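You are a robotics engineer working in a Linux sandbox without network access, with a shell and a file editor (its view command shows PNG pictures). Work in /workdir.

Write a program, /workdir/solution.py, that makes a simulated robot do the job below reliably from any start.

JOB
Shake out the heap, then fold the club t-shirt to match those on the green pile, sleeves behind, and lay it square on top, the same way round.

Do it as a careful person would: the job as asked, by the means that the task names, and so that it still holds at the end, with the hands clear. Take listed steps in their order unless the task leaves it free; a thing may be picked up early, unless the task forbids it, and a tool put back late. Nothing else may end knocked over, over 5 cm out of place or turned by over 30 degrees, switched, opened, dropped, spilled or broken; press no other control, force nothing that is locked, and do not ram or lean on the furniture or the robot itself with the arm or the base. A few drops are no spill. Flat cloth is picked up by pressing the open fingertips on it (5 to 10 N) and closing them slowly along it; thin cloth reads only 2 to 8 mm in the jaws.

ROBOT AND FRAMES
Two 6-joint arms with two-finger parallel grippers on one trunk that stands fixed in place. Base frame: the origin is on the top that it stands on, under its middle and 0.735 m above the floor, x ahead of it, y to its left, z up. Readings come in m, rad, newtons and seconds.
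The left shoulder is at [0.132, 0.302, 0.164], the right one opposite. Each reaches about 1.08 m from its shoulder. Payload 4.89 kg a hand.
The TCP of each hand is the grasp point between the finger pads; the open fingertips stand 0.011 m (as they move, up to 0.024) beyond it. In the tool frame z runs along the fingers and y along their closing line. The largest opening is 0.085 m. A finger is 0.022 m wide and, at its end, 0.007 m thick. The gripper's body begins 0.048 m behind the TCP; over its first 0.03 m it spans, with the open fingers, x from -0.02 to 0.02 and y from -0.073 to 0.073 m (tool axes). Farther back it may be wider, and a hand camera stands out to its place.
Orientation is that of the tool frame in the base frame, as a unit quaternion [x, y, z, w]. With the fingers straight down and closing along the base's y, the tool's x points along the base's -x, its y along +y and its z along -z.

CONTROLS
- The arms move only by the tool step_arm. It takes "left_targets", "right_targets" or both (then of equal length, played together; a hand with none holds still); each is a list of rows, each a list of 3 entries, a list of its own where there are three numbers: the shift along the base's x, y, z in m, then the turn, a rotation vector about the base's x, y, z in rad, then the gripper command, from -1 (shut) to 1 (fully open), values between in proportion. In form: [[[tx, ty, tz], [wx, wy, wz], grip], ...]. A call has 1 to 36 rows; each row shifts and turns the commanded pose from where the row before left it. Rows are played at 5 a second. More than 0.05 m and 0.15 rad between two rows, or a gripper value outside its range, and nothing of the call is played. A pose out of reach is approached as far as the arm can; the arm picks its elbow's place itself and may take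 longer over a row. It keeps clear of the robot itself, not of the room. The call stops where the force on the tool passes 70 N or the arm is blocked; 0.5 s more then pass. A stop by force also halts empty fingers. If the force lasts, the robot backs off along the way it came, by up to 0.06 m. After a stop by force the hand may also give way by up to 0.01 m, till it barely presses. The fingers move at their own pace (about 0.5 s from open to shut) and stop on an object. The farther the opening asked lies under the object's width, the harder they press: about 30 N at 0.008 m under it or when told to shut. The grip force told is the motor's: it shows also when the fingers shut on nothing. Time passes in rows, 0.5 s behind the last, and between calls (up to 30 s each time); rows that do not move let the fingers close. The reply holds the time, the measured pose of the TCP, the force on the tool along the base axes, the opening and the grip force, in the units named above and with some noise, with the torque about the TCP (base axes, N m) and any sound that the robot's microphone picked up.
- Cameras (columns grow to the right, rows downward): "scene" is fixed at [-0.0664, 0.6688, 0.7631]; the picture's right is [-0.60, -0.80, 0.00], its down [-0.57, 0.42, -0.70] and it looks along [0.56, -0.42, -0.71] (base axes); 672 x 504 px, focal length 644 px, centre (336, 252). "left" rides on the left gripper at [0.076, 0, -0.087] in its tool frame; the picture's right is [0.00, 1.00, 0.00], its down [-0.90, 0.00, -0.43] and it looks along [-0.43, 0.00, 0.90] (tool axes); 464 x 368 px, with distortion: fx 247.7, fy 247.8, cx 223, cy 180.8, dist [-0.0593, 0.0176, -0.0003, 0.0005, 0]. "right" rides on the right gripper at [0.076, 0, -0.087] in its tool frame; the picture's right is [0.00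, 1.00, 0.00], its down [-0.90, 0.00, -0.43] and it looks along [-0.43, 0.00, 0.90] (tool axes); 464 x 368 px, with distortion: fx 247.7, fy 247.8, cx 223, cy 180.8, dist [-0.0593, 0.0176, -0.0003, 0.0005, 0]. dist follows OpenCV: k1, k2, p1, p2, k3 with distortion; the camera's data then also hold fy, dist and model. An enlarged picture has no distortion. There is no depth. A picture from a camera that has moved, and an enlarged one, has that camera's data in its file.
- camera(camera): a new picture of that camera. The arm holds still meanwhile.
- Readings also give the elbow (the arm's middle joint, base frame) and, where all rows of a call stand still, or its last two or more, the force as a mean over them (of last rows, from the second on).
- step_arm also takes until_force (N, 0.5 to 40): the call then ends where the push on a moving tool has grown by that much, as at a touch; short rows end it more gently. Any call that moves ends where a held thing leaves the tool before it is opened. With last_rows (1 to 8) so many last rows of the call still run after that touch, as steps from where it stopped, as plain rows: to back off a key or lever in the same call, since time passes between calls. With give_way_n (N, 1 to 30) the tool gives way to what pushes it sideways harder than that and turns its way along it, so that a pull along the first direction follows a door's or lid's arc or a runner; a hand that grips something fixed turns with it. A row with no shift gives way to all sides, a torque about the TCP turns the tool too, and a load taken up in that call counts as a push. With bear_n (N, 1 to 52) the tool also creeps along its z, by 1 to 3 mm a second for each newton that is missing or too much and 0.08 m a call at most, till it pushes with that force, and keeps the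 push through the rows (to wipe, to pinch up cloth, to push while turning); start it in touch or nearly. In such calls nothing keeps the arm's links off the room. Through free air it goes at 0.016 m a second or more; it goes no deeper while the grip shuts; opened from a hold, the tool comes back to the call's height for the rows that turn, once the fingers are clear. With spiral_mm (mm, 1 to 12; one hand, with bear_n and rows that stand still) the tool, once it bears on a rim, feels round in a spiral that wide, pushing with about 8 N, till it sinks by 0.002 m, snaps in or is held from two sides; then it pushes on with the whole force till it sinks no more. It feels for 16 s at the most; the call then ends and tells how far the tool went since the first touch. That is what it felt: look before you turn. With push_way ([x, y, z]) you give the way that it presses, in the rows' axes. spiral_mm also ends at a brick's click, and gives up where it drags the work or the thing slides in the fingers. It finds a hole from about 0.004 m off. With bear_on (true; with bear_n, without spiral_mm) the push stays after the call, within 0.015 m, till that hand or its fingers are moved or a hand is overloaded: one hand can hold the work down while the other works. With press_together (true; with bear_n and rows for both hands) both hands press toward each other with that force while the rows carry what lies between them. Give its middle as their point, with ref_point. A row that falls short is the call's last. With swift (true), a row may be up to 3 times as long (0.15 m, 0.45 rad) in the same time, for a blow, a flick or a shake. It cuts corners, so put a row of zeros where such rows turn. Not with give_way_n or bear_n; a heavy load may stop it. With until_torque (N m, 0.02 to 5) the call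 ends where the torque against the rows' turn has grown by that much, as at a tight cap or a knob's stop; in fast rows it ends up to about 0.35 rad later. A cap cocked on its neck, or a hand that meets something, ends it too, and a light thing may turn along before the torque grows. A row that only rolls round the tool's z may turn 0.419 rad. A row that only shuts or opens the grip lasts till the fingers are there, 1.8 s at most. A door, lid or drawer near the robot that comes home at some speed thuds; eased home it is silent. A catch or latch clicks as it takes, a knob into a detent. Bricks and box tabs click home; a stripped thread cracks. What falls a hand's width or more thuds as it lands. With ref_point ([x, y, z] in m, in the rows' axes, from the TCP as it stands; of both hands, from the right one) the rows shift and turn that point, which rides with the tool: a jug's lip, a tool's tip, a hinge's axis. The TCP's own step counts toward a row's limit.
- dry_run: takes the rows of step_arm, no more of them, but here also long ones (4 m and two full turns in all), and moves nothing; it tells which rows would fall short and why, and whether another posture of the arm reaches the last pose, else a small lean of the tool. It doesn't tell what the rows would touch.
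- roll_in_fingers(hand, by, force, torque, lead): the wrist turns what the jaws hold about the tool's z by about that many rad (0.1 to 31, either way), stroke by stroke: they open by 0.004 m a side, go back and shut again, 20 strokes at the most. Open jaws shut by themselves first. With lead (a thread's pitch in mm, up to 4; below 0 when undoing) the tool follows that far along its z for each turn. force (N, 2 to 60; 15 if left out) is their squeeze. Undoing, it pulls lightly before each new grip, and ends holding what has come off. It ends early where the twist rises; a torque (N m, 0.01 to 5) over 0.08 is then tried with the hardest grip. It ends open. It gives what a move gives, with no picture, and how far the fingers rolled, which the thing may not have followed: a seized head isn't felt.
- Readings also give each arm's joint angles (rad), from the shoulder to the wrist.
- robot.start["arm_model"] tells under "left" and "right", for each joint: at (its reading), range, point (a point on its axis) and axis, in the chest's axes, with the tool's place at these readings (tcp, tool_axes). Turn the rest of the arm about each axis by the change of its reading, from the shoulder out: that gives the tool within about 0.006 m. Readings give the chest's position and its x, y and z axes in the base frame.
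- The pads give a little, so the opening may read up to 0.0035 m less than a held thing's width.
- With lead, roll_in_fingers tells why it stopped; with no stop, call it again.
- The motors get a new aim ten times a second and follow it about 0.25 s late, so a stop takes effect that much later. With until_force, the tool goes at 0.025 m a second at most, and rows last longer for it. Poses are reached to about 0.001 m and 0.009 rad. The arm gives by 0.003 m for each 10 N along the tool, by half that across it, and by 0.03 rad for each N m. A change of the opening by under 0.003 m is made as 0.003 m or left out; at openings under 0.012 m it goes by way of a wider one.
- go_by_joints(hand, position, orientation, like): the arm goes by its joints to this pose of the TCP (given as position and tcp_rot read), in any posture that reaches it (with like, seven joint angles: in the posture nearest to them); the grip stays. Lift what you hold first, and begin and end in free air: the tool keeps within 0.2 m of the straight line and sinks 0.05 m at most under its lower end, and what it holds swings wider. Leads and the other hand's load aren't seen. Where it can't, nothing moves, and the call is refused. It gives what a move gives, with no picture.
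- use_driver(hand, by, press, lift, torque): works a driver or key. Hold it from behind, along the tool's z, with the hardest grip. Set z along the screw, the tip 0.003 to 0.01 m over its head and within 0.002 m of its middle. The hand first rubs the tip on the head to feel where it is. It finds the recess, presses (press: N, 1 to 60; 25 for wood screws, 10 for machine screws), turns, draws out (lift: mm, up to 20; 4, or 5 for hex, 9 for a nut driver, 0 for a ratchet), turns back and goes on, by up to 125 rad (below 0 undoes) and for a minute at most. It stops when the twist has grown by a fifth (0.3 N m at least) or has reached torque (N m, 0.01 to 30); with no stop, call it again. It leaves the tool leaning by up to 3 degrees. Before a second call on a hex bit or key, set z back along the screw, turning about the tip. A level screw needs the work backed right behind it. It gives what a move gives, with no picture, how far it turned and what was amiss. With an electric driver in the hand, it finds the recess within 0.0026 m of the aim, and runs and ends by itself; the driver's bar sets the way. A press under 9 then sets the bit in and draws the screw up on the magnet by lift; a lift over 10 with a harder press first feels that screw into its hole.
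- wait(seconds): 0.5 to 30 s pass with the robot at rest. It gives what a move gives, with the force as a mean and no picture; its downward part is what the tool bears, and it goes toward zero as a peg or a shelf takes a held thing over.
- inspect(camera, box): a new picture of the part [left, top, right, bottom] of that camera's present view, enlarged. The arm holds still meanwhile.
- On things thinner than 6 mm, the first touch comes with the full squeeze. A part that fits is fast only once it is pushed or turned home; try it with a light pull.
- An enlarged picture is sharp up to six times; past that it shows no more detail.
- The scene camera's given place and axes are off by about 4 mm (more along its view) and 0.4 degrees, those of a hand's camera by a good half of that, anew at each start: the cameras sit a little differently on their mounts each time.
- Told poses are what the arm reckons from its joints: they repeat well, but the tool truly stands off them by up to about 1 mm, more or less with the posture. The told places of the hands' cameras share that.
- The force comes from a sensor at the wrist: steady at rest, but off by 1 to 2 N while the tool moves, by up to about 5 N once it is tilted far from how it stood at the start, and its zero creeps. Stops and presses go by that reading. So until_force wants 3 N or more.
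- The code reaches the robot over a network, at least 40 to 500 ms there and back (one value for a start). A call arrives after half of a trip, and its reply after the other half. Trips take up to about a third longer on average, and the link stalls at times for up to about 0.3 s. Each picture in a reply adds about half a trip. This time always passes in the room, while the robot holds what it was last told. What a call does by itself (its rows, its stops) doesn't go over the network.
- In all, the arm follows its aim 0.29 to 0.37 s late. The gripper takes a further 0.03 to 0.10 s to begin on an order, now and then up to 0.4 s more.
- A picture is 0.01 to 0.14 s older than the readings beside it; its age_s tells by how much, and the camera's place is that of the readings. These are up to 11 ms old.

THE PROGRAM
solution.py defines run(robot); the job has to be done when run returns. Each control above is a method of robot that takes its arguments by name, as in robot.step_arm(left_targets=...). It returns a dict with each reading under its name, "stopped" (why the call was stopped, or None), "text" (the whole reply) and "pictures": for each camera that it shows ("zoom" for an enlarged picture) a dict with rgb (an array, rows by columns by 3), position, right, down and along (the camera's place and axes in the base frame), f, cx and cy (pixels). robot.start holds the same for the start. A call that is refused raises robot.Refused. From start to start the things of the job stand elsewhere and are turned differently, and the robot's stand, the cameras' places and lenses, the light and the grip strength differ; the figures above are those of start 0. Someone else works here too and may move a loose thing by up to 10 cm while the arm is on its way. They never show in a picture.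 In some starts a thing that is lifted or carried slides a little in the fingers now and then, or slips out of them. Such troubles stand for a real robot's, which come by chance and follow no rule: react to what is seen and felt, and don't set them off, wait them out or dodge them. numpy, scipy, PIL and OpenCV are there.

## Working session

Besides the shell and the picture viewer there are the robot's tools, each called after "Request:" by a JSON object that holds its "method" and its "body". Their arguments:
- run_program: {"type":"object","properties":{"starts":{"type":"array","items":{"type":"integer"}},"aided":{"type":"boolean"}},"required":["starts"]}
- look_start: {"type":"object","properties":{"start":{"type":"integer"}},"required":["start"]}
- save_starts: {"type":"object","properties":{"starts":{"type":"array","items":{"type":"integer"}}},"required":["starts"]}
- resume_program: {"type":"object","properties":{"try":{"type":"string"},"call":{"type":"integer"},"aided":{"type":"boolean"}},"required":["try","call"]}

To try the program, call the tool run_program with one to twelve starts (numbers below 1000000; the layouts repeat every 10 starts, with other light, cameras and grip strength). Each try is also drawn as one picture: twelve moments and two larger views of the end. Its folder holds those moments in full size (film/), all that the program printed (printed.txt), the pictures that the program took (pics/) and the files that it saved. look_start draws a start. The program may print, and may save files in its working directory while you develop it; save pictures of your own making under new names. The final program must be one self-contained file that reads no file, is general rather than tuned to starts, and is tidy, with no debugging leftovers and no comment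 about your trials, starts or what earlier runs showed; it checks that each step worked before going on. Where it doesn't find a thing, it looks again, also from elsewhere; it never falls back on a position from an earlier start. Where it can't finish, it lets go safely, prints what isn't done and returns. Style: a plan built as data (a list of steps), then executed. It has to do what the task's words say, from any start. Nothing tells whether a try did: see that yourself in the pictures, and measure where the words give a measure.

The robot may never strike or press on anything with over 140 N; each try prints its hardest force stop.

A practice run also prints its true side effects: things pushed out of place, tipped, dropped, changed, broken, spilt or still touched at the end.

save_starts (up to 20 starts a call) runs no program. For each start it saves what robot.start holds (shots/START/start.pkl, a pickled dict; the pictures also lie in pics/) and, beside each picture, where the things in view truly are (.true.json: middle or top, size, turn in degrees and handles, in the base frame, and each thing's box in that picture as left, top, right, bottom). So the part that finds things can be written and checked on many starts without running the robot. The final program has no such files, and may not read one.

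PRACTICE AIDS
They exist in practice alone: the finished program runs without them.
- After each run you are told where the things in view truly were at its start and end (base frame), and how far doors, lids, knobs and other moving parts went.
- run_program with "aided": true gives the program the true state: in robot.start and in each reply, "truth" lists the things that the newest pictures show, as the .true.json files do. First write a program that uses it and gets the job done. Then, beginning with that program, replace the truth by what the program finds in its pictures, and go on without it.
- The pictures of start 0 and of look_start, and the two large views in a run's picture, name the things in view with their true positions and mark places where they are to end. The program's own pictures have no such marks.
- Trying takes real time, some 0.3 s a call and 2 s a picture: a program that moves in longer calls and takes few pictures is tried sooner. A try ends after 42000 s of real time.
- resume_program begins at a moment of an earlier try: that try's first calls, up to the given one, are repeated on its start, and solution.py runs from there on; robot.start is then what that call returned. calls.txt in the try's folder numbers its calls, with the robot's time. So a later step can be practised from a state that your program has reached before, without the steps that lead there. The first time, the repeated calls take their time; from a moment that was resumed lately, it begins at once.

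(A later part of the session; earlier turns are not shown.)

```bash
cd /workdir; sed -n 1,380p src/c_steps.py
```

```text
# -------------------------------------------------------------------------------------- finding

class Job:
    """The arms, and what has been found out so far."""

    def __init__(self, robot):
        self.arms = Arms(robot)
        self.home = self.pile = None    # the frames of the pile's own place and of where it is
        self.pushed = self.stacked = False
        self.collar = 0                 # the way the shirt's collar points
        self.used = []                  # places at which the shirt is not to be taken up next


Flank = namedtuple('Flank', 'frame side hem sleeve')
PILE_SEARCH = [(0.05, 0.66), (0.3, 0.62), (0.3, 0.3), (0.3, 0.0)]


def see_shirt(job, height=0.003):
    """The shirt's silhouette, from over the table's middle and, if need be, from its sides."""
    pictures = []
    for view in (overview, aside):
        job.arms.travel({h: view(h) for h in HANDS})
        pictures += [job.arms.picture(h) for h in HANDS]
        found = shapes(pictures, height, without=job.pile)
        if found and abs(found[0].centre[1]) < 0.3:
            break
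    if not found:
        raise Setback('the shirt is not to be seen')
    return found[0]


def see_around(job, spot):
    """The green things round this spot, the nearest first."""
    job.arms.travel({'left': looking_down([spot[0] + 0.12, spot[1] + 0.03, 0.42]), 'right': aside('right')})
    found = shapes([job.arms.picture('left')], 0.045 if job.stacked else 0.025)
    return sorted(found, key=lambda shape: norm(shape.centre - spot))


def find_pile(job):
    """The pile's silhouette. Until the pile has been pushed, its own place is where it is seen."""
    for spot in ([job.pile.origin] if job.pile else []) + PILE_SEARCH:
        for shape in see_around(job, spot):
            if len(shape.white) * CELL ** 2 < 0.005:
                continue
            frame = shape.fit(PILE.values(), shape.box(bearing(shape.white.mean(axis=0) - shape.centre))[0])
            if np.mean([shape.follows(part, frame) for part in PILE.values()]) > (0.5 if job.pushed else 0.8):
                job.pile, job.home = frame, job.home if job.pushed else frame
                return shape
    raise Setback('the pile is not to be seen')


def hand_for(place):
    return 'left' if place[1] > 0 else 'right'


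def within_reach(place):
    clear_of_mast = place[0] > 0.12 or abs(place[1]) > 0.14
    return clear_of_mast and -0.13 < place[0] < TABLE_EDGE + 0.01 and norm(place - BASE[hand_for(place)]) > 0.21


def find_tip(job):
    """A corner of cloth that stands out from the heap, and the way it points."""
    heap = see_shirt(job, 0.01)
    places = [p for p in heap.rim[::2] if within_reach(p) and norm(p - BASE[hand_for(p)]) > 0.24]
    if not places:
        raise Setback('no edge of the shirt is within reach')
    place = min(places, key=lambda p: heap.tip(p)[0] - 2 * norm(p - heap.centre)
                + sum(norm(p - used) < 0.07 for used in job.used))
    return place, unit(heap.tip(place)[1] + unit(place - heap.centre))


def flank(shirt, frame, side):
    """One side's hem corner and sleeve end, as found on the rim."""
    return Flank(frame, side, shirt.corner(frame.place(HEM_CORNER * [side, 1]), [side, -1] @ frame.axes, 0.14),
                 shirt.corner(frame.place(SLEEVE_CORNER * [side, 1]), [side, 0.2] @ frame.axes, 0.05))


def open_sleeves(shirt):
    """The sides on which the sleeve and the collar lie flat, the farthest from the robot first."""
    found = []
    for side in (1, -1):
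        parts = [SHIRT['cuff', side], SHIRT['shoulder', side], SHIRT['neck', 1], SHIRT['neck', -1]]
        shares, frame = max((([shirt.follows(part, frame) for part in parts], frame)
                             for frame in shirt.search(parts)), key=lambda item: sum(item[0]))
        if min(shares[0], shares[1], np.mean(shares[2:])) >= 0.75:
            found.append(flank(shirt, frame, side))
    return sorted((f for f in found if f.hem is not None), key=lambda f: -f.sleeve[0])


def triangle_side(shirt):
    """The side of a shirt that lies doubled on its diagonal: the longer of the triangle's legs."""
    first = shirt.rim[np.linalg.norm(shirt.rim - shirt.centre, axis=1).argmax()]
    second = shirt.rim[np.linalg.norm(shirt.rim - first, axis=1).argmax()]
    apex = shirt.rim[abs(Frame(first, bearing(second - first)).local(shirt.rim)[:, 0]).argmax()]
    short, long = sorted((first, second), key=lambda end: norm(end - apex))
    is_triangle = shirt.area < 0.1 and norm(first - second) > 0.52 and norm(short - apex) > 0.26
    return [(apex, long)] if is_triangle else []


def find_side(job):
    """Where to take a hem corner and the end of the sleeve on the same side, and the hem's hand."""
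    shirt = see_shirt(job)
    for corners in [(f.hem, f.sleeve) for f in open_sleeves(shirt)] + triangle_side(shirt):
        hem, sleeve = (corner - 0.022 * shirt.tip(corner)[1] for corner in corners)
        leftward = unit(hem - sleeve) @ toward(90 + 35 * np.sign(hem[1] + sleeve[1]))
        if (shirt.tip(corners[0])[0] < 0.36 and 0.25 < norm(hem - sleeve) < 0.41 and abs(leftward) > 0.25
                and within_reach(hem) and within_reach(sleeve)):
            return hem, sleeve, 'left' if leftward > 0 else 'right'
    raise Setback('no side of the shirt lies open')


def hem_hand_of(frame):
    """The hand at the hem's end of a shirt that lies across the table."""
    return 'left' if frame.ahead[1] < 0 else 'right'


def far_half(job):
    """The shirt's silhouette and its side that lies far from the robot, if that half is flat."""
    shirt = see_shirt(job)
    for frame, side, _, _ in open_sleeves(shirt):
        parts = [part for (name, sign), part in SHIRT.items() if sign == side or name == 'neck']
        frame = shirt.fit(parts, frame)
        across = side == SIDE[hem_hand_of(frame)] and abs(frame.ahead[1]) > 0.85
        if across and min(shirt.follows(part, frame, 0.022) for part in parts) >= 0.7:
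            return shirt, flank(shirt, frame, side)
    raise Setback('the shirt does not lie flat')


def print_shows(shirt, frame):
    return shirt.white_area(frame, (-0.09, 0.2), (0.09, 0.4)) > 0.004


def find_face_up(job):
    shirt, far = far_half(job)
    if shirt.area < 0.15 or not print_shows(shirt, far.frame):
        raise Setback('the shirt does not lie open and face up')
    return far


def find_one_side_in(job):
    shirt, far = far_half(job)
    u, v = far.frame.local(shirt.points).T
    edges = [np.max(-far.side * u[abs(v - level) < 0.03], initial=0) for level in np.arange(0.04, 0.44, 0.06)]
    if print_shows(shirt, far.frame) or min(edges) < 0.08 or max(edges) > 0.13:
        raise Setback('the first side is not folded straight')
    return far


def find_rectangle(job, length, height):
    """The frame and length of the shirt, if it is a full rectangle, as wide as the pile and about so long."""
    shirt = see_shirt(job, height)
    frame, wide, long = shirt.box(job.collar)
    if abs(wide - PILE_WIDTH) > 0.025 or abs(long - length) > 0.025 or shirt.area < 0.88 * wide * long:
        raise Setback('the shirt is not folded square')
    job.collar = frame.angle
    return frame, long


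def find_strip(job):
    return find_rectangle(job, SHIRT_LENGTH - 0.012, 0.008)


def find_folded(job):
    return find_rectangle(job, PILE_LENGTH - 0.004, 0.012)


def find_set_aside(job):
    frame, length = find_folded(job)
    if norm(frame.origin - FREE_SPOT) > 0.04 or abs(frame.angle) > 20:
        raise Setback('the folded shirt does not lie ready')
    return frame, length


def find_stacked(job):
    pile = find_pile(job)
    _, width, length = pile.box(job.pile.angle)
    across, along = job.pile.local(pile.white).mean(axis=0)
    if width > PILE_WIDTH + 0.03 or length > PILE_LENGTH + 0.03 or abs(across) > 0.025 or abs(along - 0.055) > 0.03:
        raise Setback('the shirt does not lie square on the pile')
    return pile


def find_pile_home(job):
    pile = find_pile(job)
    if norm(job.pile.origin - job.home.origin) > 0.02 or abs(wrap(job.pile.angle - job.home.angle)) > 8:
        raise Setback('the pile is not in its place')
    return pile


def find_shirt_on_pile(job):
    """The places at which a shirt that has come to lie on the pile may be pinched."""
    if not job.pushed:
        return []
    points = np.concatenate([shape.points for shape in see_around(job, job.pile.origin)[:1]] + [[job.pile.origin]])
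    beyond = points[np.any(abs(job.pile.local(points)) > np.array([PILE_WIDTH, PILE_LENGTH]) / 2 + 0.02, axis=1)]
    if len(beyond) * CELL ** 2 < 0.004:
        return [job.pile.origin]
    return [beyond[np.linalg.norm(beyond - beyond.mean(axis=0), axis=1).argmin()], job.pile.origin]


# ---------------------------------------------------------------------------------- shaking out

POCKET = np.array([-0.075, 0.21])       # between the mast and the left arm's base
HEM_SPOT = np.array([0.118, 0.165])     # where the left hand lays a hem corner; the right one, opposite


def take_lowest(arms, hand):
    """Grips the lowest point of what the other hand holds high. Tells how far apart the grips are."""
    top = arms.at[OTHER[hand]][:3]
    for _ in range(3):
        far = arms.picture(hand)
        first = lowest_point(far, top)
        q = pointing(hand, first, 70, OPEN)
        arms.move({hand: changed(q, -0.12 * fingers(q) - 0.02 * UP)})
        near = arms.picture(hand)
        second = lowest_point(near, top)
        sights = np.array([second - near['position'], far['position'] - first])
        depth = np.linalg.lstsq(sights.T, far['position'] - near['position'], rcond=None)[0][0]
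        q[:3] = near['position'] + np.clip(depth, 0.7, 1.35) * sights[0] + 0.016 * UP
        shut = changed(q, opening=SHUT)
        arms.move({hand: changed(q, -0.06 * fingers(q))}, {hand: q}, {hand: shut}, {hand: shut}, step=0.035)
        if arms.has_cloth(hand) and arms.reply[hand + '_opening'] < 0.012:
            arms.holding.add(hand)
            return norm(q[:3] - top)
        arms.move({hand: q}, {hand: q}, {hand: changed(q, -0.1 * fingers(q))}, {hand: watching(hand)})
        arms.robot.wait(seconds=2)
    raise Mishap('the lowest corner was not caught')


def hand_over(arms, hand):
    """The other hand lets go, and this one holds the shirt high."""
    other = OTHER[hand]
    taking = pointing(hand, [0.38, 0.06 * SIDE[hand], 0.58], 25, roll=-50)
    leaving = pointing(other, [0.38, 0.2 * SIDE[other], 0.44], 15)
    loose = changed(leaving, opening=OPEN)
    arms.holding.discard(other)
    arms.move({other: leaving, hand: taking}, {other: loose}, {other: loose},
              {other: changed(loose, [0, 0.03 * SIDE[other], -0.03]), hand: (taking + holding_high(hand)) / 2},
              {other: watching(other), hand: holding_high(hand)})


def draw_taut(arms, most):
    """Parts the hands until the cloth pulls, and tells how wide it is then."""
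    rows = int(np.clip((most - arms.at['left'][1] + arms.at['right'][1]) / 0.01, 1, 36))
    arms.play({h: [([0, 0.005 * SIDE[h], 0], STILL, SHUT)] * rows for h in HANDS}, until_force=3)
    return arms.at['left'][1] - arms.at['right'][1]


def shake_and_lay(arms, width, *stations):
    """Shakes the shirt, lets it hang down beyond the table's edge and draws it up over the edge."""
    swing = np.array([0.08, 0, -0.05])
    arms.move(abreast(width + 0.012, tilt=10))
    arms.play({h: [(shift, STILL, SHUT) for shift in (swing, STILL, -swing, STILL) * 2] for h in HANDS}, swift=True)
    arms.move(*[abreast(width, (x, 0), z) for x, z in ((0.54, 0.48), (0.54, 0.10), (0.45, 0.06))], *stations)


def shake_out(job, tip):
    """Passes the shirt from hand to hand until it hangs by opposite corners, and lays it down so."""
    arms, (place, way), holder = job.arms, tip, hand_for(tip[0])
    job.used.append(place)
    place = place - 0.018 * way
    arms.travel({OTHER[holder]: aside(OTHER[holder])})
    pinch(arms, {holder: Grip(place, jaw_yaw([-way[1], way[0]], heading(holder, place)), 0.06)}, 0.011)
    arms.move(arms.each([holder], by=0.15 * UP), {holder: pointing(holder, [0.37, 0.55 * place[1], 0.5])},
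              {holder: holding_high(holder, roll=0), OTHER[holder]: watching(OTHER[holder])})
    for enough in (0.58, 0.535, 0.535, 0):
        taker = OTHER[holder]
        width = take_lowest(arms, taker)
        if width > 0.49 or not enough:
            spread = abreast(width - 0.02, tilt=10)
            arms.move({h: changed((spread[h] + arms.at[h]) / 2, [0, 0.03 * SIDE[h], 0]) for h in HANDS}, spread)
            width = draw_taut(arms, 0.605)
        if width > enough:
            break
        hand_over(arms, taker)
        holder = taker
    width -= 0.02
    line = Frame(POCKET - width / 2 * toward(132), 42)
    shake_and_lay(arms, width, abreast(width, (0.33, -0.02), 0.04, 10), abreast(width, (0.21, -0.04), 0.04, 28),
                  abreast(width, line.origin, 0.04, line.angle))
    job.used = [arms.at[h][:2] for h in HANDS]
    let_go(arms, LIFT_OFF, {h: SIDE[h] * line.left for h in HANDS})


def lay_flat(job, side):
    """Hangs the shirt by one side and lays it across the table, with that side next to the robot."""
    arms, (hem, sleeve, hem_hand) = job.arms, side
    places = {hem_hand: hem, OTHER[hem_hand]: sleeve}
    angle, width = wrap(bearing(places['left'] - places['right']) - 90), norm(hem - sleeve)
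    pinch(arms, {h: Grip(p, np.clip(angle - 90 * SIDE[h], heading(h, p) - 168, heading(h, p) + 168), 0.045)
                 for h, p in places.items()})
    arms.move(arms.each(HANDS, by=0.1 * UP), abreast(width, (hem + sleeve) / 4 + [0.18, 0], 0.33, angle / 2),
              abreast(min(width, 0.34), tilt=10))
    width = 0.915 * draw_taut(arms, 0.425)
    if width < 0.34:
        raise Mishap('the hands did not have a side of the shirt')
    sign = SIDE[hem_hand]
    line = Frame(HEM_SPOT * [1, sign] + width / 2 * toward(-115 * sign), -25 * sign)
    shake_and_lay(arms, width, abreast(width, line.origin, 0.035, line.angle))
    job.used = []
    let_go(arms, LIFT_OFF, {h: unit(0.5 * SIDE[h] * line.left - line.ahead) for h in HANDS})


# -------------------------------------------------------------------------------------- folding

def pinch_far_side(arms, far, sleeve_depth):
    """Pinches the side's edge at the hem and at the end of the sleeve."""
    outward, ahead, hem_hand = far.side * far.frame.left, far.frame.ahead, hem_hand_of(far.frame)
    holds = {hem_hand: (far.hem + 0.004 * ahead, 0.030), OTHER[hem_hand]: (far.sleeve + 0.014 * ahead, sleeve_depth)}
    pinch(arms, {h: edge_grip(edge - depth * outward, outward, depth + 0.005, -90 * SIDE[h])
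                 for h, (edge, depth) in holds.items()})


def fold_first_side(job, far):
    """Lays the shirt face down by its far side, and folds that side in without letting go."""
    arms, sign, hem_hand = job.arms, far.side, hem_hand_of(far.frame)
    pinch_far_side(arms, far, 0.045)
    arms.move(arms.each(HANDS, by=[-0.02, 0, 0.1]), abreast(0.367, (0.38, 0), 0.35))
    turned = Frame((0, 0), -100 * sign)
    frame = Frame(HEM_SPOT * [1, sign] - turned.at(-0.1315 * sign, 0.014), turned.angle)
    inward = sign * frame.left
    moves = {hem_hand: (0.014, -0.1315, -0.059, 0), OTHER[hem_hand]: (0.378, -0.23, 0.004, -8)}
    shake_and_lay(arms, 0.377, {h: on_tips(h, [*frame.at(sign * start, v), 0.008], -9 * sign - 90 * SIDE[h], lean * inward)
                                for h, (v, start, _, lean) in moves.items()})
    fold_over(arms, {h: frame.at(sign * end, v) for h, (v, _, end, _) in moves.items()}, lean=30 * inward)
    let_go(arms, DRAW_OUT, dict.fromkeys(HANDS, inward))


def fold_second_side(job, far):
    arms, frame, hem_hand = job.arms, far.frame, hem_hand_of(far.frame)
    job.collar = frame.angle
    pinch_far_side(arms, far, 0.039)
    fold_over(arms, {hem_hand: frame.at(0.074 * far.side, 0.014), OTHER[hem_hand]: frame.at(0.002 * far.side, 0.378)})
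    let_go(arms, SMOOTH_OUT, dict.fromkeys(HANDS, -far.side * frame.left))


def fold_in_half(job, strip):
    """Draws the strip straight by its hem, and folds the hem up to the collar."""
    arms, (frame, length), hem_hand = job.arms, strip, hem_hand_of(strip[0])
    outward, depth, drawn = SIDE[hem_hand] * frame.left, 0.032, 0.09
    holds = {hem_hand: (0.07, 22), OTHER[hem_hand]: (-0.07, -5)}
    grips = {h: edge_grip(frame.at(0, depth - length / 2) + u * outward, -frame.ahead, depth + 0.008, -180 * SIDE[h],
                          lean * outward) for h, (u, lean) in holds.items()}
    pinch(arms, grips, 0.011)
    arms.move(arms.each(HANDS, by=0.003 * UP), arms.each(HANDS, by=[*(-drawn * frame.ahead), 0.003]), step=0.035)
    fold_over(arms, {h: g.place + (length + 0.012 - 2 * depth - drawn) * frame.ahead for h, g in grips.items()},
              height=0.022)
    let_go(arms, SMOOTH_OUT, dict.fromkeys(HANDS, frame.ahead))
    arms.move({hem_hand: overview(hem_hand)})


def set_aside(job, folded):
    """Slides the folded shirt under two fingertips to the right, its collar away from the robot."""
    arms, frame = job.arms, folded[0]
    shift, turn = FREE_SPOT - frame.origin, -1.05 * frame.angle
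    q = on_tips('right', [*frame.origin, 0.013], jaw_yaw(frame.left, heading('right', frame.origin) - turn / 2),
                opening=0.08)
    arms.move({'left': aside('left'), 'right': changed(q, z=0.15)}, {'right': q})
    rows = min(30, int(max(norm(shift) / 0.015, abs(turn) / 6)) + 1)
    job.collar = 0
    arms.play({'right': [(STILL, STILL, 0.08)] * 3 + [(np.r_[shift, 0] / rows, np.radians(turn) / rows * UP, 0.08)] * rows},
              bear_n=5)
    arms.move(arms.each(['right'], by=0.1 * UP))


# ------------------------------------------------------------------------------------- stacking

# A push: its direction and the hand's yaw in the pile's frame, the fingers' lean by the hand's x,
# how near to the goal is near enough, and how far before it to stop and look.
Push = namedtuple('Push', 'way yaw leans near pause')
OUTWARD = Push(0, 0, ((-0.13, -0.04, 0.12, 0.2), (0, 20, 22, 0)), 0.04, 0)
RIGHTWARD = Push(-90, -90, ((0,), (0,)), 0.04, 0)
LEFTWARD = Push(90, -90, ((0,), (10,)), 0.06, 0)
HOMEWARD = Push(180, 0, ((0,), (20,)), 0.005, 0.07)
PILE_CORNER, PILE_IN_FRONT = Frame((0.335, 0.70), 3), Frame((0.345, 0.15), -3)


def on_arc(start, goal, share):
```

```bash
cd /workdir; sed -n 380,800p src/c_steps.py; cat dev/hook.py; cat dev/build.sh
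```

```text
def on_arc(start, goal, share):
    """The frame that lies this share of the way along the arc between two frames."""
    chord, turn = goal.origin - start.origin, wrap(goal.angle - start.angle)
    bulge = share * (1 - share) * np.radians(turn) / 2 * np.array([chord[1], -chord[0]])
    return Frame(start.origin + share * chord + bulge, start.angle + share * turn)


def pushing(push, frame, gap=0.0, rise=0.0):
    """The left hand's pose with both open fingertips on the table, against a side of the pile."""
    way = toward(frame.angle + push.way)
    place = frame.origin - ((PILE_WIDTH if push.way % 180 else PILE_LENGTH) / 2 + gap) * way
    place = place + (0.012 * frame.left if push is OUTWARD else 0)
    lean = np.interp(place[0], *push.leans)
    ahead, up = 0.011 * toward(lean)
    return {'left': on_tips('left', [*(place - ahead * way), 0.0015 + up + rise], frame.angle + push.yaw,
                            -lean * way, OPEN, off_window)}


def slide_pile(job, push, goal):
    """Pushes the pile until it is at the goal, allowing for how it lagged and turned before."""
    arms, way, lag, twist = job.arms, toward(goal.angle + push.way), 0, 0
    for _ in range(4):
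        distance = (goal.origin - job.pile.origin) @ way
        if distance < push.near:
            return
        start, end = (Frame(f.origin + lag * way, f.angle + twist) for f in (job.pile, goal))
        shares = np.linspace(0, 1 - push.pause / distance if distance > 2 * push.pause else 1, int(distance / 0.04) + 2)
        path, gap = [on_arc(start, end, share) for share in shares], 0.018 + lag
        arms.move(pushing(push, start, gap, 0.14), pushing(push, start, gap, 0.07), safe=off_window)
        arms.move(pushing(push, start, gap, 0.008), safe=off_window, until_force=8)
        job.pushed, job.pile = True, path[-1]
        arms.move(pushing(push, start, gap), *[pushing(push, frame) for frame in path], step=0.02, safe=off_window)
        arms.move(*[pushing(push, path[-1], *off) for off in ((0.012, 0), (0.02, 0.02), (0.02, 0.12))], safe=off_window)
        find_pile(job)
        lag = np.clip((path[-1].origin - job.pile.origin) @ way, -0.005, 0.015)
        twist = np.clip(wrap(path[-1].angle - job.pile.angle), -8, 8)
        if norm(job.pile.origin - path[-1].origin) > 0.06:
            break
    raise Mishap('the pile did not follow the hand')


def fetch_pile(job, _):
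    find_pile(job)
    slide_pile(job, OUTWARD, PILE_CORNER)
    slide_pile(job, RIGHTWARD, PILE_IN_FRONT)


def lay_on_pile(job, folded):
    """Lifts the shirt by its fold with both hands, and lays it down on the pile collar first."""
    arms, (frame, length) = job.arms, folded
    depth, half, splay = 0.04, 0.072, 9
    fold, hanging = Frame(frame.at(0, depth - length / 2), frame.angle), length - depth + 0.005

    def both(over, v, z, lean=0):
        return {h: on_tips(h, [*over.at(SIDE[h] * half, v), z], over.angle - 90 * SIDE[h],
                           lean * over.ahead + splay * SIDE[h] * over.left) for h in HANDS}

    pinch(arms, {h: edge_grip(fold.at(SIDE[h] * half, 0), -fold.ahead, depth + 0.012, fold.angle - 90 * SIDE[h],
                              splay * SIDE[h] * fold.left) for h in HANDS}, 0.013)
    clear = hanging + PILE_HEIGHT + 0.04
    lift = [(0, 0.03), (0.025, 0.10), (0.07, 0.17), (0.11, hanging + 0.02), (0.10, clear)]
    arms.move(*[both(fold, v, z) for v, z in lift], step=0.03)
    arms.move(both(job.pile, -0.10, clear), step=0.03)
    lay = [(-0.105, hanging + 0.01, 0), (-0.085, hanging - 0.015, 8), (-0.035, hanging - 0.05, 22),
           (0.02, hanging - 0.10, 40), (0.08, 0.045, 58), (0.107, 0.012, 68)]
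    arms.move(*[both(job.pile, v, PILE_HEIGHT + z, lean) for v, z, lean in lay], step=0.025)
    job.stacked = True
    let_go(arms, SLIDE_OUT, dict.fromkeys(HANDS, job.pile.ahead))
    arms.move({h: overview(h) for h in HANDS})


def make_room(job, _):
    """Slides the pile out of the middle of the table, to where a push can take it home."""
    x = job.pile.origin[0]
    y = job.home.origin[1] + (x - job.home.origin[0]) * np.tan(np.radians(job.home.angle / 2))
    if x > 0.25:
        slide_pile(job, LEFTWARD, Frame((PILE_IN_FRONT.origin[0], y + 0.005), 3))


def return_pile(job, pile):
    if job.pile.origin[0] < job.home.origin[0] + 0.03:
        slide_pile(job, OUTWARD, PILE_CORNER)
    make_room(job, pile)
    slide_pile(job, HOMEWARD, job.home)


def take_off(job, places):
    """Lifts the shirt off the pile, if it is there, and puts it down on the free spot."""
    arms, job.stacked = job.arms, False
    for place in places:
        try:
            pinch(arms, {'left': Grip(place, heading('left', place), 0.06)}, 0.078)
        except Mishap:
            stand_back(arms)
            arms.travel({'right': aside('right')})
        else:
            arms.move(arms.each(['left'], z=0.3), {'left': pointing('left', [0.36, place[1], 0.55])})
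            stand_back(arms)
            return


def clear_hands(job, _):
    job.arms.travel({h: aside(h) for h in HANDS})


# ------------------------------------------------------------------------------------- the plan

# Each step first finds what it needs, which checks the step before it. If things do not lie so,
# the work goes back to the step named last; after a mishap the same step begins anew.
Step = namedtuple('Step', 'aim find do back_to')
START_OVER = [
    Step('take the shirt off the pile', find_shirt_on_pile, take_off, None)]
PLAN = [
    Step('have the pile out of the way', find_pile, make_room, None),
    Step('shake out the heap', find_tip, shake_out, 'have the pile out of the way'),
    Step('lay the shirt flat', find_side, lay_flat, 'shake out the heap'),
    Step('turn it over and fold one side in', find_face_up, fold_first_side, 'lay the shirt flat'),
    Step('fold the other side in', find_one_side_in, fold_second_side, 'lay the shirt flat'),
    Step('fold it in half', find_strip, fold_in_half, 'lay the shirt flat'),
    Step('set it aside', find_folded, set_aside, 'take the shirt off the pile'),
    Step('slide the pile out', find_set_aside, fetch_pile, 'set it aside'),
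    Step('lay the shirt on the pile', find_set_aside, lay_on_pile, 'set it aside'),
    Step('slide the pile back', find_stacked, return_pile, 'take the shirt off the pile'),
    Step('take the hands clear', find_pile_home, clear_hands, 'slide the pile back')]
GIVE_UP = [
    Step('put the pile back', find_pile, return_pile, None),
    Step('take the hands clear', find_pile, clear_hands, None)]
TRIES, TIME_ALLOWED = 5, 1800


def carry_out(job, steps):
    """Does the steps in turn, going back where one has not worked. Returns those left undone."""
    every = START_OVER + PLAN
    tries, upset, deadline = {}, False, job.arms.reply['time_s'] + TIME_ALLOWED
    while steps and job.arms.reply['time_s'] < deadline:
        step = steps[0]
        tries.update({later.aim: 0 for later in steps[1:]}, **{step.aim: tries.get(step.aim, 0) + 1})
        try:
            if upset:
                upset = False
                stand_back(job.arms)
            if tries[step.aim] > TRIES:
                raise Setback('it has been tried often enough')
            step.do(job, step.find(job))
            steps = steps[1:]
        except Mishap as mishap:
            print(f'Failed to {step.aim}: {mishap}.')
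            upset = True
            if tries[step.aim] > 2 * TRIES:
                break
        except Setback as setback:
            print(f'Cannot {step.aim} yet: {setback}.')
            if step.back_to is None:
                break
            steps = every[[earlier.aim for earlier in every].index(step.back_to):]
    return steps


def run(robot):
    job = Job(robot)
    undone = carry_out(job, PLAN)
    if not undone:
        print('The shirt lies folded on the pile.')
        return
    print('Not done:', '; '.join(step.aim for step in undone))
    try:
        stand_back(job.arms)
    except Mishap:
        job.arms.play({h: [(STILL, STILL, OPEN)] * 3 for h in HANDS})
    if job.pushed and norm(job.pile.origin - job.home.origin) > 0.03 and carry_out(job, GIVE_UP):
        print('The pile is not back in its place.')


# ==== DEV HOOK ====
import pickle as _pickle, time as _time, traceback as _tb
_LOG = []
def log(*a):
    if not _LOG: _LOG.append(open('log.txt', 'a'))
    print(*a, file=_LOG[0], flush=True)
def r3(a): return str(np.round(np.asarray(a, float), 3).tolist()).replace(', ', ',').replace('0.', '.')
class _Spy:
    def __init__(s, robot): s.raw, s.n, s.t0, s.truth, s.Refused, s.start, s.pics = robot, 0, _time.time(), None, robot.Refused, robot.start, []
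    def __getattr__(s, k):
        def g(**kw):
            r = getattr(s.raw, k)(**kw); s.n += 1; s.truth = r.get('truth') or s.truth
            if k == 'camera': s.pics.append(r['pictures'][kw['camera']])
            if k == 'step_arm':
                hs = [h for h in HANDS if h + '_targets' in kw]
                log(f"[c{s.n} {_time.time()-s.t0:.0f}s {r['time_s']}] {len(kw[hs[0]+'_targets'])}r", *[o for o in kw if 'targets' not in o], 'STOP ' + r['stopped'][11:75] if r['stopped'] else '',
                    *[f"{h[0]}:{r3(r[h+'_position'])}{np.round(read_pose(h, r, 0)[3:6]).astype(int).tolist()} F{r3(r[h+'_contact_force'])} o{r[h+'_opening']}".replace(', ', ',') for h in hs])
            return r
        return g
    def tell(s, tag):
        for t in s.truth or []:
            if 'club' in t['name']: log('    T', tag, *[r3(t[k]) for k in ('own_corners', 'neck', 'lies_open', 'top_z') if t.get(k) is not None])
        P = [(r3(t['centre']), t['yaw']) for t in s.truth or [] if 'folded' in t['name']]
        if P and ('pile' in tag or 'around' in tag or 'stacked' in tag): log('    P', tag, *P)
_SPY = []
def _show(v):
    if isinstance(v, Frame): return f'F({r3(v.origin)},{v.angle:.1f})'
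    if isinstance(v, Shape): return f'S({r3(v.centre)},{v.area:.3f},w{len(v.white)*.04:.0f})'
    if isinstance(v, (tuple, list)): return '(' + ' '.join(map(_show, v)) + ')'
    if isinstance(v, (np.ndarray, float)): return r3(v)
    return str(v)
def _traced(f, save=False):
    def g(*a, **k):
        try: v = f(*a, **k)
        except (Setback, Mishap) as e:
            log('  !!', f.__name__, type(e).__name__, e); raise
        if save:
            _pickle.dump((_SPY[0].pics[-(4 if save == 'top' and a[0].arms.at['left'][1] > 0.3 else 2 if save == 'top' else 1):], _SPY[0].truth), open(f'{save}_{_SPY[0].n:03d}.pkl', 'wb'))
        log('  =', f.__name__, f'c{_SPY[0].n}', '' if v is None else _show(v), _show(a[0].pile) if f.__name__ == 'find_pile' else ''); _SPY[0].tell(f.__name__)
        return v
    g.__name__ = f.__name__
    return g
see_shirt, see_around = _traced(see_shirt, 'top'), _traced(see_around, 'pile')
take_lowest, draw_taut, pinch, open_sleeves, find_pile, stand_back, shake_and_lay, fold_over = map(_traced, (take_lowest, draw_taut, pinch, open_sleeves, find_pile, stand_back, shake_and_lay, fold_over))
_box = Shape.box
def _b(self, angle):
    v = _box(self, angle); log('    box', _show(v), f'fill {self.area/v[1]/v[2]:.2f}'); return v
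Shape.box = _b
for _L in (START_OVER, PLAN, GIVE_UP):
    _L[:] = [s._replace(find=_traced(s.find), do=_traced(s.do)) for s in _L]
_print = print
def print(*a, **k):
    _print(*a, **k)
    if 'file' not in k: log('>>>', *a)
_run = run
def run(robot):
    global PLAN
    _SPY.append(_Spy(robot))
    try:
        if globals().get('DEV'): DEV(_SPY[0])
        else: _run(_SPY[0])
    except Exception: _print(_tb.format_exc()); log(_tb.format_exc())
    _print('real', round(_time.time() - _SPY[0].t0), 'calls', _SPY[0].n)
#!/bin/bash
# build.sh            -> final form in solution.py
# build.sh dev [code] -> with the logging hook (and extra code)
cd /workdir; cat src/a_head.py src/b_sight.py src/c_steps.py > src/main.py
if [ "$1" = dev ]; then cat src/main.py dev/hook.py > solution.py; echo "$2" >> solution.py; else cp src/main.py solution.py; fi
python3 -m py_compile solution.py && wc -l solution.py
```

```bash
cd /workdir; cat runs/023_start23/log.txt | cut -c1-220 | sed -n 150,300p
```

```text
[c78 1759s 209.5] 24r  l:[.413,.169,.385][0,34,0] F[1.0,-1.5,.4] o0.084
  = fold_in_half c78  
    T fold_in_half [[.137,-.244,.005],[.206,-.248,.005],[.155,-.135,.019],[.231,-.137,.005]] [.186,-.231,.002] .28 .034
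[c79 1763s 215.2] 21r  r:[.413,-.169,.385][0,34,0] F[-1.0,.3,.0] o0.0836
  = see_shirt c81 S([.195,-.124],0.050,w0) 
    T see_shirt [[.137,-.244,.005],[.206,-.248,.005],[.155,-.135,.019],[.231,-.137,.005]] [.186,-.231,.002] .28 .034
    box (F([.194,-.127],-99.6) .217 .235) fill 0.97
  = find_folded c81 (F([.194,-.127],-99.6) .235) 
    T find_folded [[.137,-.244,.005],[.206,-.248,.005],[.155,-.135,.019],[.231,-.137,.005]] [.186,-.231,.002] .28 .034
[c82 1775s 219.7] 17r  l:[.415,.42,.384][0,35,0] F[1.1,-1.4,.4] o0.084 r:[.195,-.127,.026][-100,0,0] F[-.6,.0,1.3] o0.0807
[c83 1850s 224.5] 21r bear_n  r:[.325,-.15,.022][5,0,0] F[-2.4,.6,5.7] o0.0812
[c84 1863s 226.6] 3r  r:[.326,-.15,.12][5,0,0] F[.0,.0,-.4] o0.0803
  = set_aside c84  
    T set_aside [[.45,-.182,.004],[.438,-.117,.004],[.342,-.185,.015],[.325,-.112,.005]] [.427,-.137,.002] .28 .036
[c85 1865s 228.8] 7r  l:[.413,.169,.386][0,34,0] F[.9,-1.0,.9] o0.084 r:[.413,-.17,.384][0,34,0] F[-.8,-.7,-.8] o0.0836
  = see_shirt c87 S([.32,-.145],0.048,w0) 
    T see_shirt [[.45,-.182,.004],[.438,-.117,.004],[.342,-.185,.015],[.325,-.112,.005]] [.427,-.137,.002] .28 .036
    box (F([.323,-.145],1.5) .21 .236) fill 0.98
  = find_set_aside c87 (F([.323,-.145],1.5) .236) 
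    T find_set_aside [[.45,-.182,.004],[.438,-.117,.004],[.342,-.185,.015],[.325,-.112,.005]] [.427,-.137,.002] .28 .036
[c88 1869s 233.4] 18r  l:[.192,.693,.305][0,35,0] F[1.6,-.9,.6] o0.084 r:[.413,-.42,.385][0,35,0] F[-.6,.2,-.2] o0.0836
  = see_around c89 (S([.058,.662],0.046,w102)) 
    T see_around [[.45,-.182,.004],[.438,-.117,.004],[.342,-.185,.015],[.325,-.112,.005]] [.427,-.137,.002] .28 .036
    P see_around ('[.061,.662,.031]', 89.0) ('[.052,.66,.01]', 86.0)
    box (F([.059,.662],-1.3) .208 .231) fill 0.96
  = find_pile c89 S([.058,.662],0.046,w102) F([.058,.661],-2.4)
    T find_pile [[.45,-.182,.004],[.438,-.117,.004],[.342,-.185,.015],[.325,-.112,.005]] [.427,-.137,.002] .28 .036
    P find_pile ('[.061,.662,.031]', 89.0) ('[.052,.66,.01]', 86.0)
[c90 1872s 236.2] 10r  l:[-.094,.679,.084][-2,-11,1] F[-.7,.4,.4] o0.084
[c91 1874s 239.3] 2r until_force  l:[-.093,.68,.021][-2,-11,0] F[-.5,.7,.5] o0.084
[c92 1882s 243.6] 18r  l:[.201,.705,.012][3,0,0] F[-1.8,-.7,2.5] o0.084
[c93 1883s 245.3] 5r  l:[.181,.704,.132][3,-2,0] F[-.2,.4,.3] o0.084
[c94 1885s 248.4] 8r  l:[.468,.731,.305][0,35,0] F[.9,-1.0,.5] o0.084
  = see_around c95 (S([.334,.701],0.046,w103)) 
    T see_around [[.45,-.182,.004],[.438,-.117,.004],[.342,-.185,.015],[.325,-.112,.005]] [.427,-.137,.002] .28 .036
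    P see_around ('[.336,.702,.031]', 97.0) ('[.326,.692,.01]', 94.0)
    box (F([.335,.702],8.1) .208 .233) fill 0.96
  = find_pile c95 S([.334,.701],0.046,w103) F([.334,.701],6.3)
    T find_pile [[.45,-.182,.004],[.438,-.117,.004],[.342,-.185,.015],[.325,-.112,.005]] [.427,-.137,.002] .28 .036
    P find_pile ('[.336,.702,.031]', 97.0) ('[.326,.692,.01]', 94.0)
[c96 1889s 252.9] 14r  l:[.32,.836,.081][-84,0,0] F[-.4,.1,.6] o0.084
[c97 1892s 256.1] 2r until_force  l:[.319,.837,.02][-84,0,0] F[.3,.0,.5] o0.084
[c98 1903s 262.8] 30r  l:[.351,.269,.012][-93,0,0] F[-.2,.8,1.2] o0.084
[c99 1905s 264.4] 5r  l:[.351,.288,.131][-93,0,0] F[.0,.1,-.2] o0.084
[c100 1907s 267.7] 13r  l:[.48,.18,.305][0,35,0] F[1.0,-1.0,.6] o0.084
  = see_around c101 (S([.35,.151],0.046,w103) S([.32,-.122],0.039,w0)) 
    T see_around [[.45,-.182,.004],[.438,-.117,.004],[.342,-.185,.015],[.325,-.112,.005]] [.427,-.137,.002] .28 .036
    P see_around ('[.352,.151,.031]', 91.0) ('[.346,.154,.01]', 89.0)
    box (F([.351,.151],1.5) .207 .231) fill 0.96
  = find_pile c101 S([.35,.151],0.046,w103) F([.35,.15],0.5)
    T find_pile [[.45,-.182,.004],[.438,-.117,.004],[.342,-.185,.015],[.325,-.112,.005]] [.427,-.137,.002] .28 .036
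    P find_pile ('[.352,.151,.031]', 91.0) ('[.346,.154,.01]', 89.0)
  = fetch_pile c101  
    T fetch_pile [[.45,-.182,.004],[.438,-.117,.004],[.342,-.185,.015],[.325,-.112,.005]] [.427,-.137,.002] .28 .036
    P fetch_pile ('[.352,.151,.031]', 91.0) ('[.346,.154,.01]', 89.0)
[c102 1910s 270.6] 6r  l:[.413,.17,.385][0,35,0] F[1.2,-.8,.1] o0.084 r:[.413,-.171,.387][0,35,0] F[-.4,-.2,.0] o0.0836
  = see_shirt c104 S([.32,-.145],0.048,w0) 
    T see_shirt [[.45,-.182,.004],[.438,-.117,.004],[.342,-.185,.015],[.325,-.112,.005]] [.427,-.137,.002] .28 .036
    box (F([.323,-.145],1.9) .21 .236) fill 0.97
  = find_set_aside c104 (F([.323,-.145],1.9) .236) 
    T find_set_aside [[.45,-.182,.004],[.438,-.117,.004],[.342,-.185,.015],[.325,-.112,.005]] [.427,-.137,.002] .28 .036
[c105 1920s 274.7] 16r  l:[.216,-.074,.033][-88,0,9] F[-.6,.1,1.6] o0.0513 r:[.222,-.222,.033][92,4,-4] F[.5,-.3,1.4] o0.0517
[c106 1964s 277.6] 8r bear_n  l:[.241,-.074,.033][-88,0,9] F[-3.1,-.2,8.7] o0.0084 r:[.249,-.22,.033][92,3,-5] F[-2.8,-1.1,7.2] o0.0077
  = pinch c106  
    T pinch [[.452,-.185,.003],[.44,-.116,.004],[.345,-.186,.016],[.328,-.114,.005]] [.429,-.139,.002] .26 .034
[c107 2014s 280.9] 13r  l:[.342,-.068,.303][-88,0,9] F[.1,-.5,-.6] o0.0073 r:[.346,-.22,.304][92,0,-9] F[-.4,.4,-1.3] o0.0073
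[c108 2054s 283.7] 11r  l:[.254,.224,.304][-90,9,8] F[.0,-.7,.5] o0.0073 r:[.251,.074,.305][90,0,-9] F[-.1,-.4,-1.1] o0.0073
[c109 2127s 287.8] 17r  l:[.479,.226,.061][-89,68,9] F[1.9,-3.5,.5] o0.0073 r:[.481,.076,.062][91,68,-8] F[-2.3,1.0,1.9] o0.0068
[c110 2153s 290.3] 9r  l:[.529,.226,.182][-89,68,9] F[2.6,-3.4,-.4] o0.0299 r:[.53,.076,.182][91,68,-8] F[-1.0,.7,-.2] o0.0299
[c111 2156s 293.5] 13r  l:[.413,.17,.386][0,35,0] F[1.3,-1.3,.2] o0.0847 r:[.413,-.169,.385][0,34,0] F[-.8,.1,-.7] o0.0851
  = lay_on_pile c111  
    T lay_on_pile [[.279,.001,.002],[.271,.182,.052],[.324,.117,.046],[.33,.174,.063]] [.259,.163,.043] .29 .077
    P lay_on_pile ('[.352,.151,.031]', 91.0) ('[.346,.154,.01]', 89.0)
[c112 2157s 295.4] 6r  l:[.484,.18,.305][0,35,0] F[1.3,-1.2,1.0] o0.0847 r:[.413,-.421,.385][0,34,-1] F[-.4,.1,-.3] o0.0851
  = see_around c113 (S([.362,.147],0.053,w103)) 
    T see_around [[.279,.001,.002],[.271,.182,.052],[.324,.117,.046],[.33,.174,.063]] [.259,.163,.043] .29 .077
    P see_around ('[.352,.151,.031]', 91.0) ('[.346,.154,.01]', 89.0)
    box (F([.361,.144],3.4) .239 .236) fill 0.95
  = find_pile c113 S([.362,.147],0.053,w103) F([.363,.149],3.3)
    T find_pile [[.279,.001,.002],[.271,.182,.052],[.324,.117,.046],[.33,.174,.063]] [.259,.163,.043] .29 .077
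    P find_pile ('[.352,.151,.031]', 91.0) ('[.346,.154,.01]', 89.0)
    box (F([.361,.144],3.4) .239 .236) fill 0.95
  = find_stacked c113 S([.362,.147],0.053,w103) 
    T find_stacked [[.279,.001,.002],[.271,.182,.052],[.324,.117,.046],[.33,.174,.063]] [.259,.163,.043] .29 .077
    P find_stacked ('[.352,.151,.031]', 91.0) ('[.346,.154,.01]', 89.0)
[c114 2161s 299.0] 14r  l:[.372,.012,.084][-87,1,-10] F[.1,.0,.4] o0.0847
[c115 2181s 302.2] 2r until_force  l:[.371,.012,.021][-87,0,-10] F[.3,.2,.3] o0.0847
[c116 2295s 308.4] 28r  l:[.351,.54,.014][-87,1,-10] F[-.1,-1.3,1.2] o0.0851
[c117 2310s 310.1] 5r  l:[.352,.519,.133][-87,0,-10] F[.6,.2,-.1] o0.0847
[c118 2312s 313.3] 12r  l:[.478,.691,.306][0,34,0] F[.7,-1.2,.6] o0.0847
  = see_around c119 (S([.344,.65],0.053,w102)) 
    T see_around [[.268,.509,.002],[.255,.686,.052],[.307,.62,.046],[.314,.676,.063]] [.243,.667,.043] .29 .077
    P see_around ('[.336,.654,.031]', 90.0) ('[.331,.656,.01]', 87.0)
    box (F([.341,.649],0.0) .228 .24) fill 0.97
  = find_pile c119 S([.344,.65],0.053,w102) F([.345,.65],2.3)
    T find_pile [[.268,.509,.002],[.255,.686,.052],[.307,.62,.046],[.314,.676,.063]] [.243,.667,.043] .29 .077
    P find_pile ('[.336,.654,.031]', 90.0) ('[.331,.656,.01]', 87.0)
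[c120 2315s 315.3] 6r  l:[.498,.655,.084][2,20,1] F[.7,-.7,.5] o0.0847
[c121 2317s 318.4] 2r until_force  l:[.499,.655,.023][2,20,1] F[.4,-.7,1.3] o0.0847
[c122 2371s 322.7] 18r  l:[.264,.653,.016][-1,20,0] F[2.3,-.2,1.6] o0.0851
[c123 2392s 324.3] 5r  l:[.284,.653,.134][-1,20,-1] F[.7,-.6,.4] o0.0847
[c124 2406s 325.8] 4r  l:[.261,.686,.305][0,34,0] F[.9,-1.4,.4] o0.0847
  = see_around c125 (S([.142,.643],0.053,w102)) 
    T see_around [[.086,.492,.002],[.052,.675,.052],[.107,.611,.046],[.111,.668,.063]] [.04,.656,.043] .29 .076
    P see_around ('[.134,.646,.031]', 93.0) ('[.129,.648,.01]', 90.0)
    box (F([.141,.641],3.9) .233 .238) fill 0.96
  = find_pile c125 S([.142,.643],0.053,w102) F([.144,.644],4.4)
    T find_pile [[.086,.492,.002],[.052,.675,.052],[.107,.611,.046],[.111,.668,.063]] [.04,.656,.043] .29 .076
    P find_pile ('[.134,.646,.031]', 93.0) ('[.129,.648,.01]', 90.0)
[c126 2429s 327.8] 6r  l:[.298,.64,.084][-1,21,0] F[.5,-.3,1.2] o0.0847
[c127 2465s 330.9] 2r until_force  l:[.297,.641,.023][-1,20,-1] F[.7,-.5,1.0] o0.0847
[c128 2495s 333.4] 9r  l:[.179,.643,.015][-8,20,-3] F[1.7,-.2,1.2] o0.0847
[c129 2513s 335.0] 5r  l:[.197,.639,.134][-8,20,-3] F[.6,-.4,.2] o0.0847
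[c130 2514s 336.5] 4r  l:[.177,.693,.305][0,34,0] F[.9,-1.6,.4] o0.0847
  = see_around c131 (S([.058,.653],0.053,w102)) 
    T see_around [[-.017,.505,.002],[-.029,.694,.052],[.02,.625,.046],[.03,.681,.063]] [-.042,.675,.043] .3 .075
    P see_around ('[.05,.658,.031]', 88.0) ('[.046,.663,.01]', 85.0)
    box (F([.058,.651],0.0) .236 .238) fill 0.95
  = find_pile c131 S([.058,.653],0.053,w102) F([.06,.655],-1.0)
    T find_pile [[-.017,.505,.002],[-.029,.694,.052],[.02,.625,.046],[.03,.681,.063]] [-.042,.675,.043] .3 .075
    P find_pile ('[.05,.658,.031]', 88.0) ('[.046,.663,.01]', 85.0)
  = return_pile c131  
    T return_pile [[-.017,.505,.002],[-.029,.694,.052],[.02,.625,.046],[.03,.681,.063]] [-.042,.675,.043] .3 .075
    P return_pile ('[.05,.658,.031]', 88.0) ('[.046,.663,.01]', 85.0)
[c132 2515s 337.5] 1r  l:[.193,.685,.305][0,35,0] F[1.0,-.8,.7] o0.0847
  = see_around c133 (S([.058,.653],0.053,w102)) 
    T see_around [[-.017,.505,.002],[-.029,.694,.052],[.02,.625,.046],[.03,.681,.063]] [-.042,.675,.043] .3 .075
    P see_around ('[.05,.658,.031]', 88.0) ('[.046,.663,.01]', 85.0)
    box (F([.058,.651],0.0) .236 .238) fill 0.95
  = find_pile c133 S([.058,.653],0.053,w102) F([.06,.655],-0.6)
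    T find_pile [[-.017,.505,.002],[-.029,.694,.052],[.02,.625,.046],[.03,.681,.063]] [-.042,.675,.043] .3 .075
    P find_pile ('[.05,.658,.031]', 88.0) ('[.046,.663,.01]', 85.0)
  = find_pile_home c133 S([.058,.653],0.053,w102) 
    T find_pile_home [[-.017,.505,.002],[-.029,.694,.052],[.02,.625,.046],[.03,.681,.063]] [-.042,.675,.043] .3 .075
    P find_pile_home ('[.05,.658,.031]', 88.0) ('[.046,.663,.01]', 85.0)
[c134 2518s 340.5] 11r  l:[.413,.419,.386][0,34,0] F[1.1,-.7,.7] o0.0847
  = clear_hands c134  
    T clear_hands [[-.017,.505,.002],[-.029,.694,.052],[.02,.625,.046],[.03,.681,.063]] [-.042,.675,.043] .3 .075
>>> The shirt lies folded on the pile.
```

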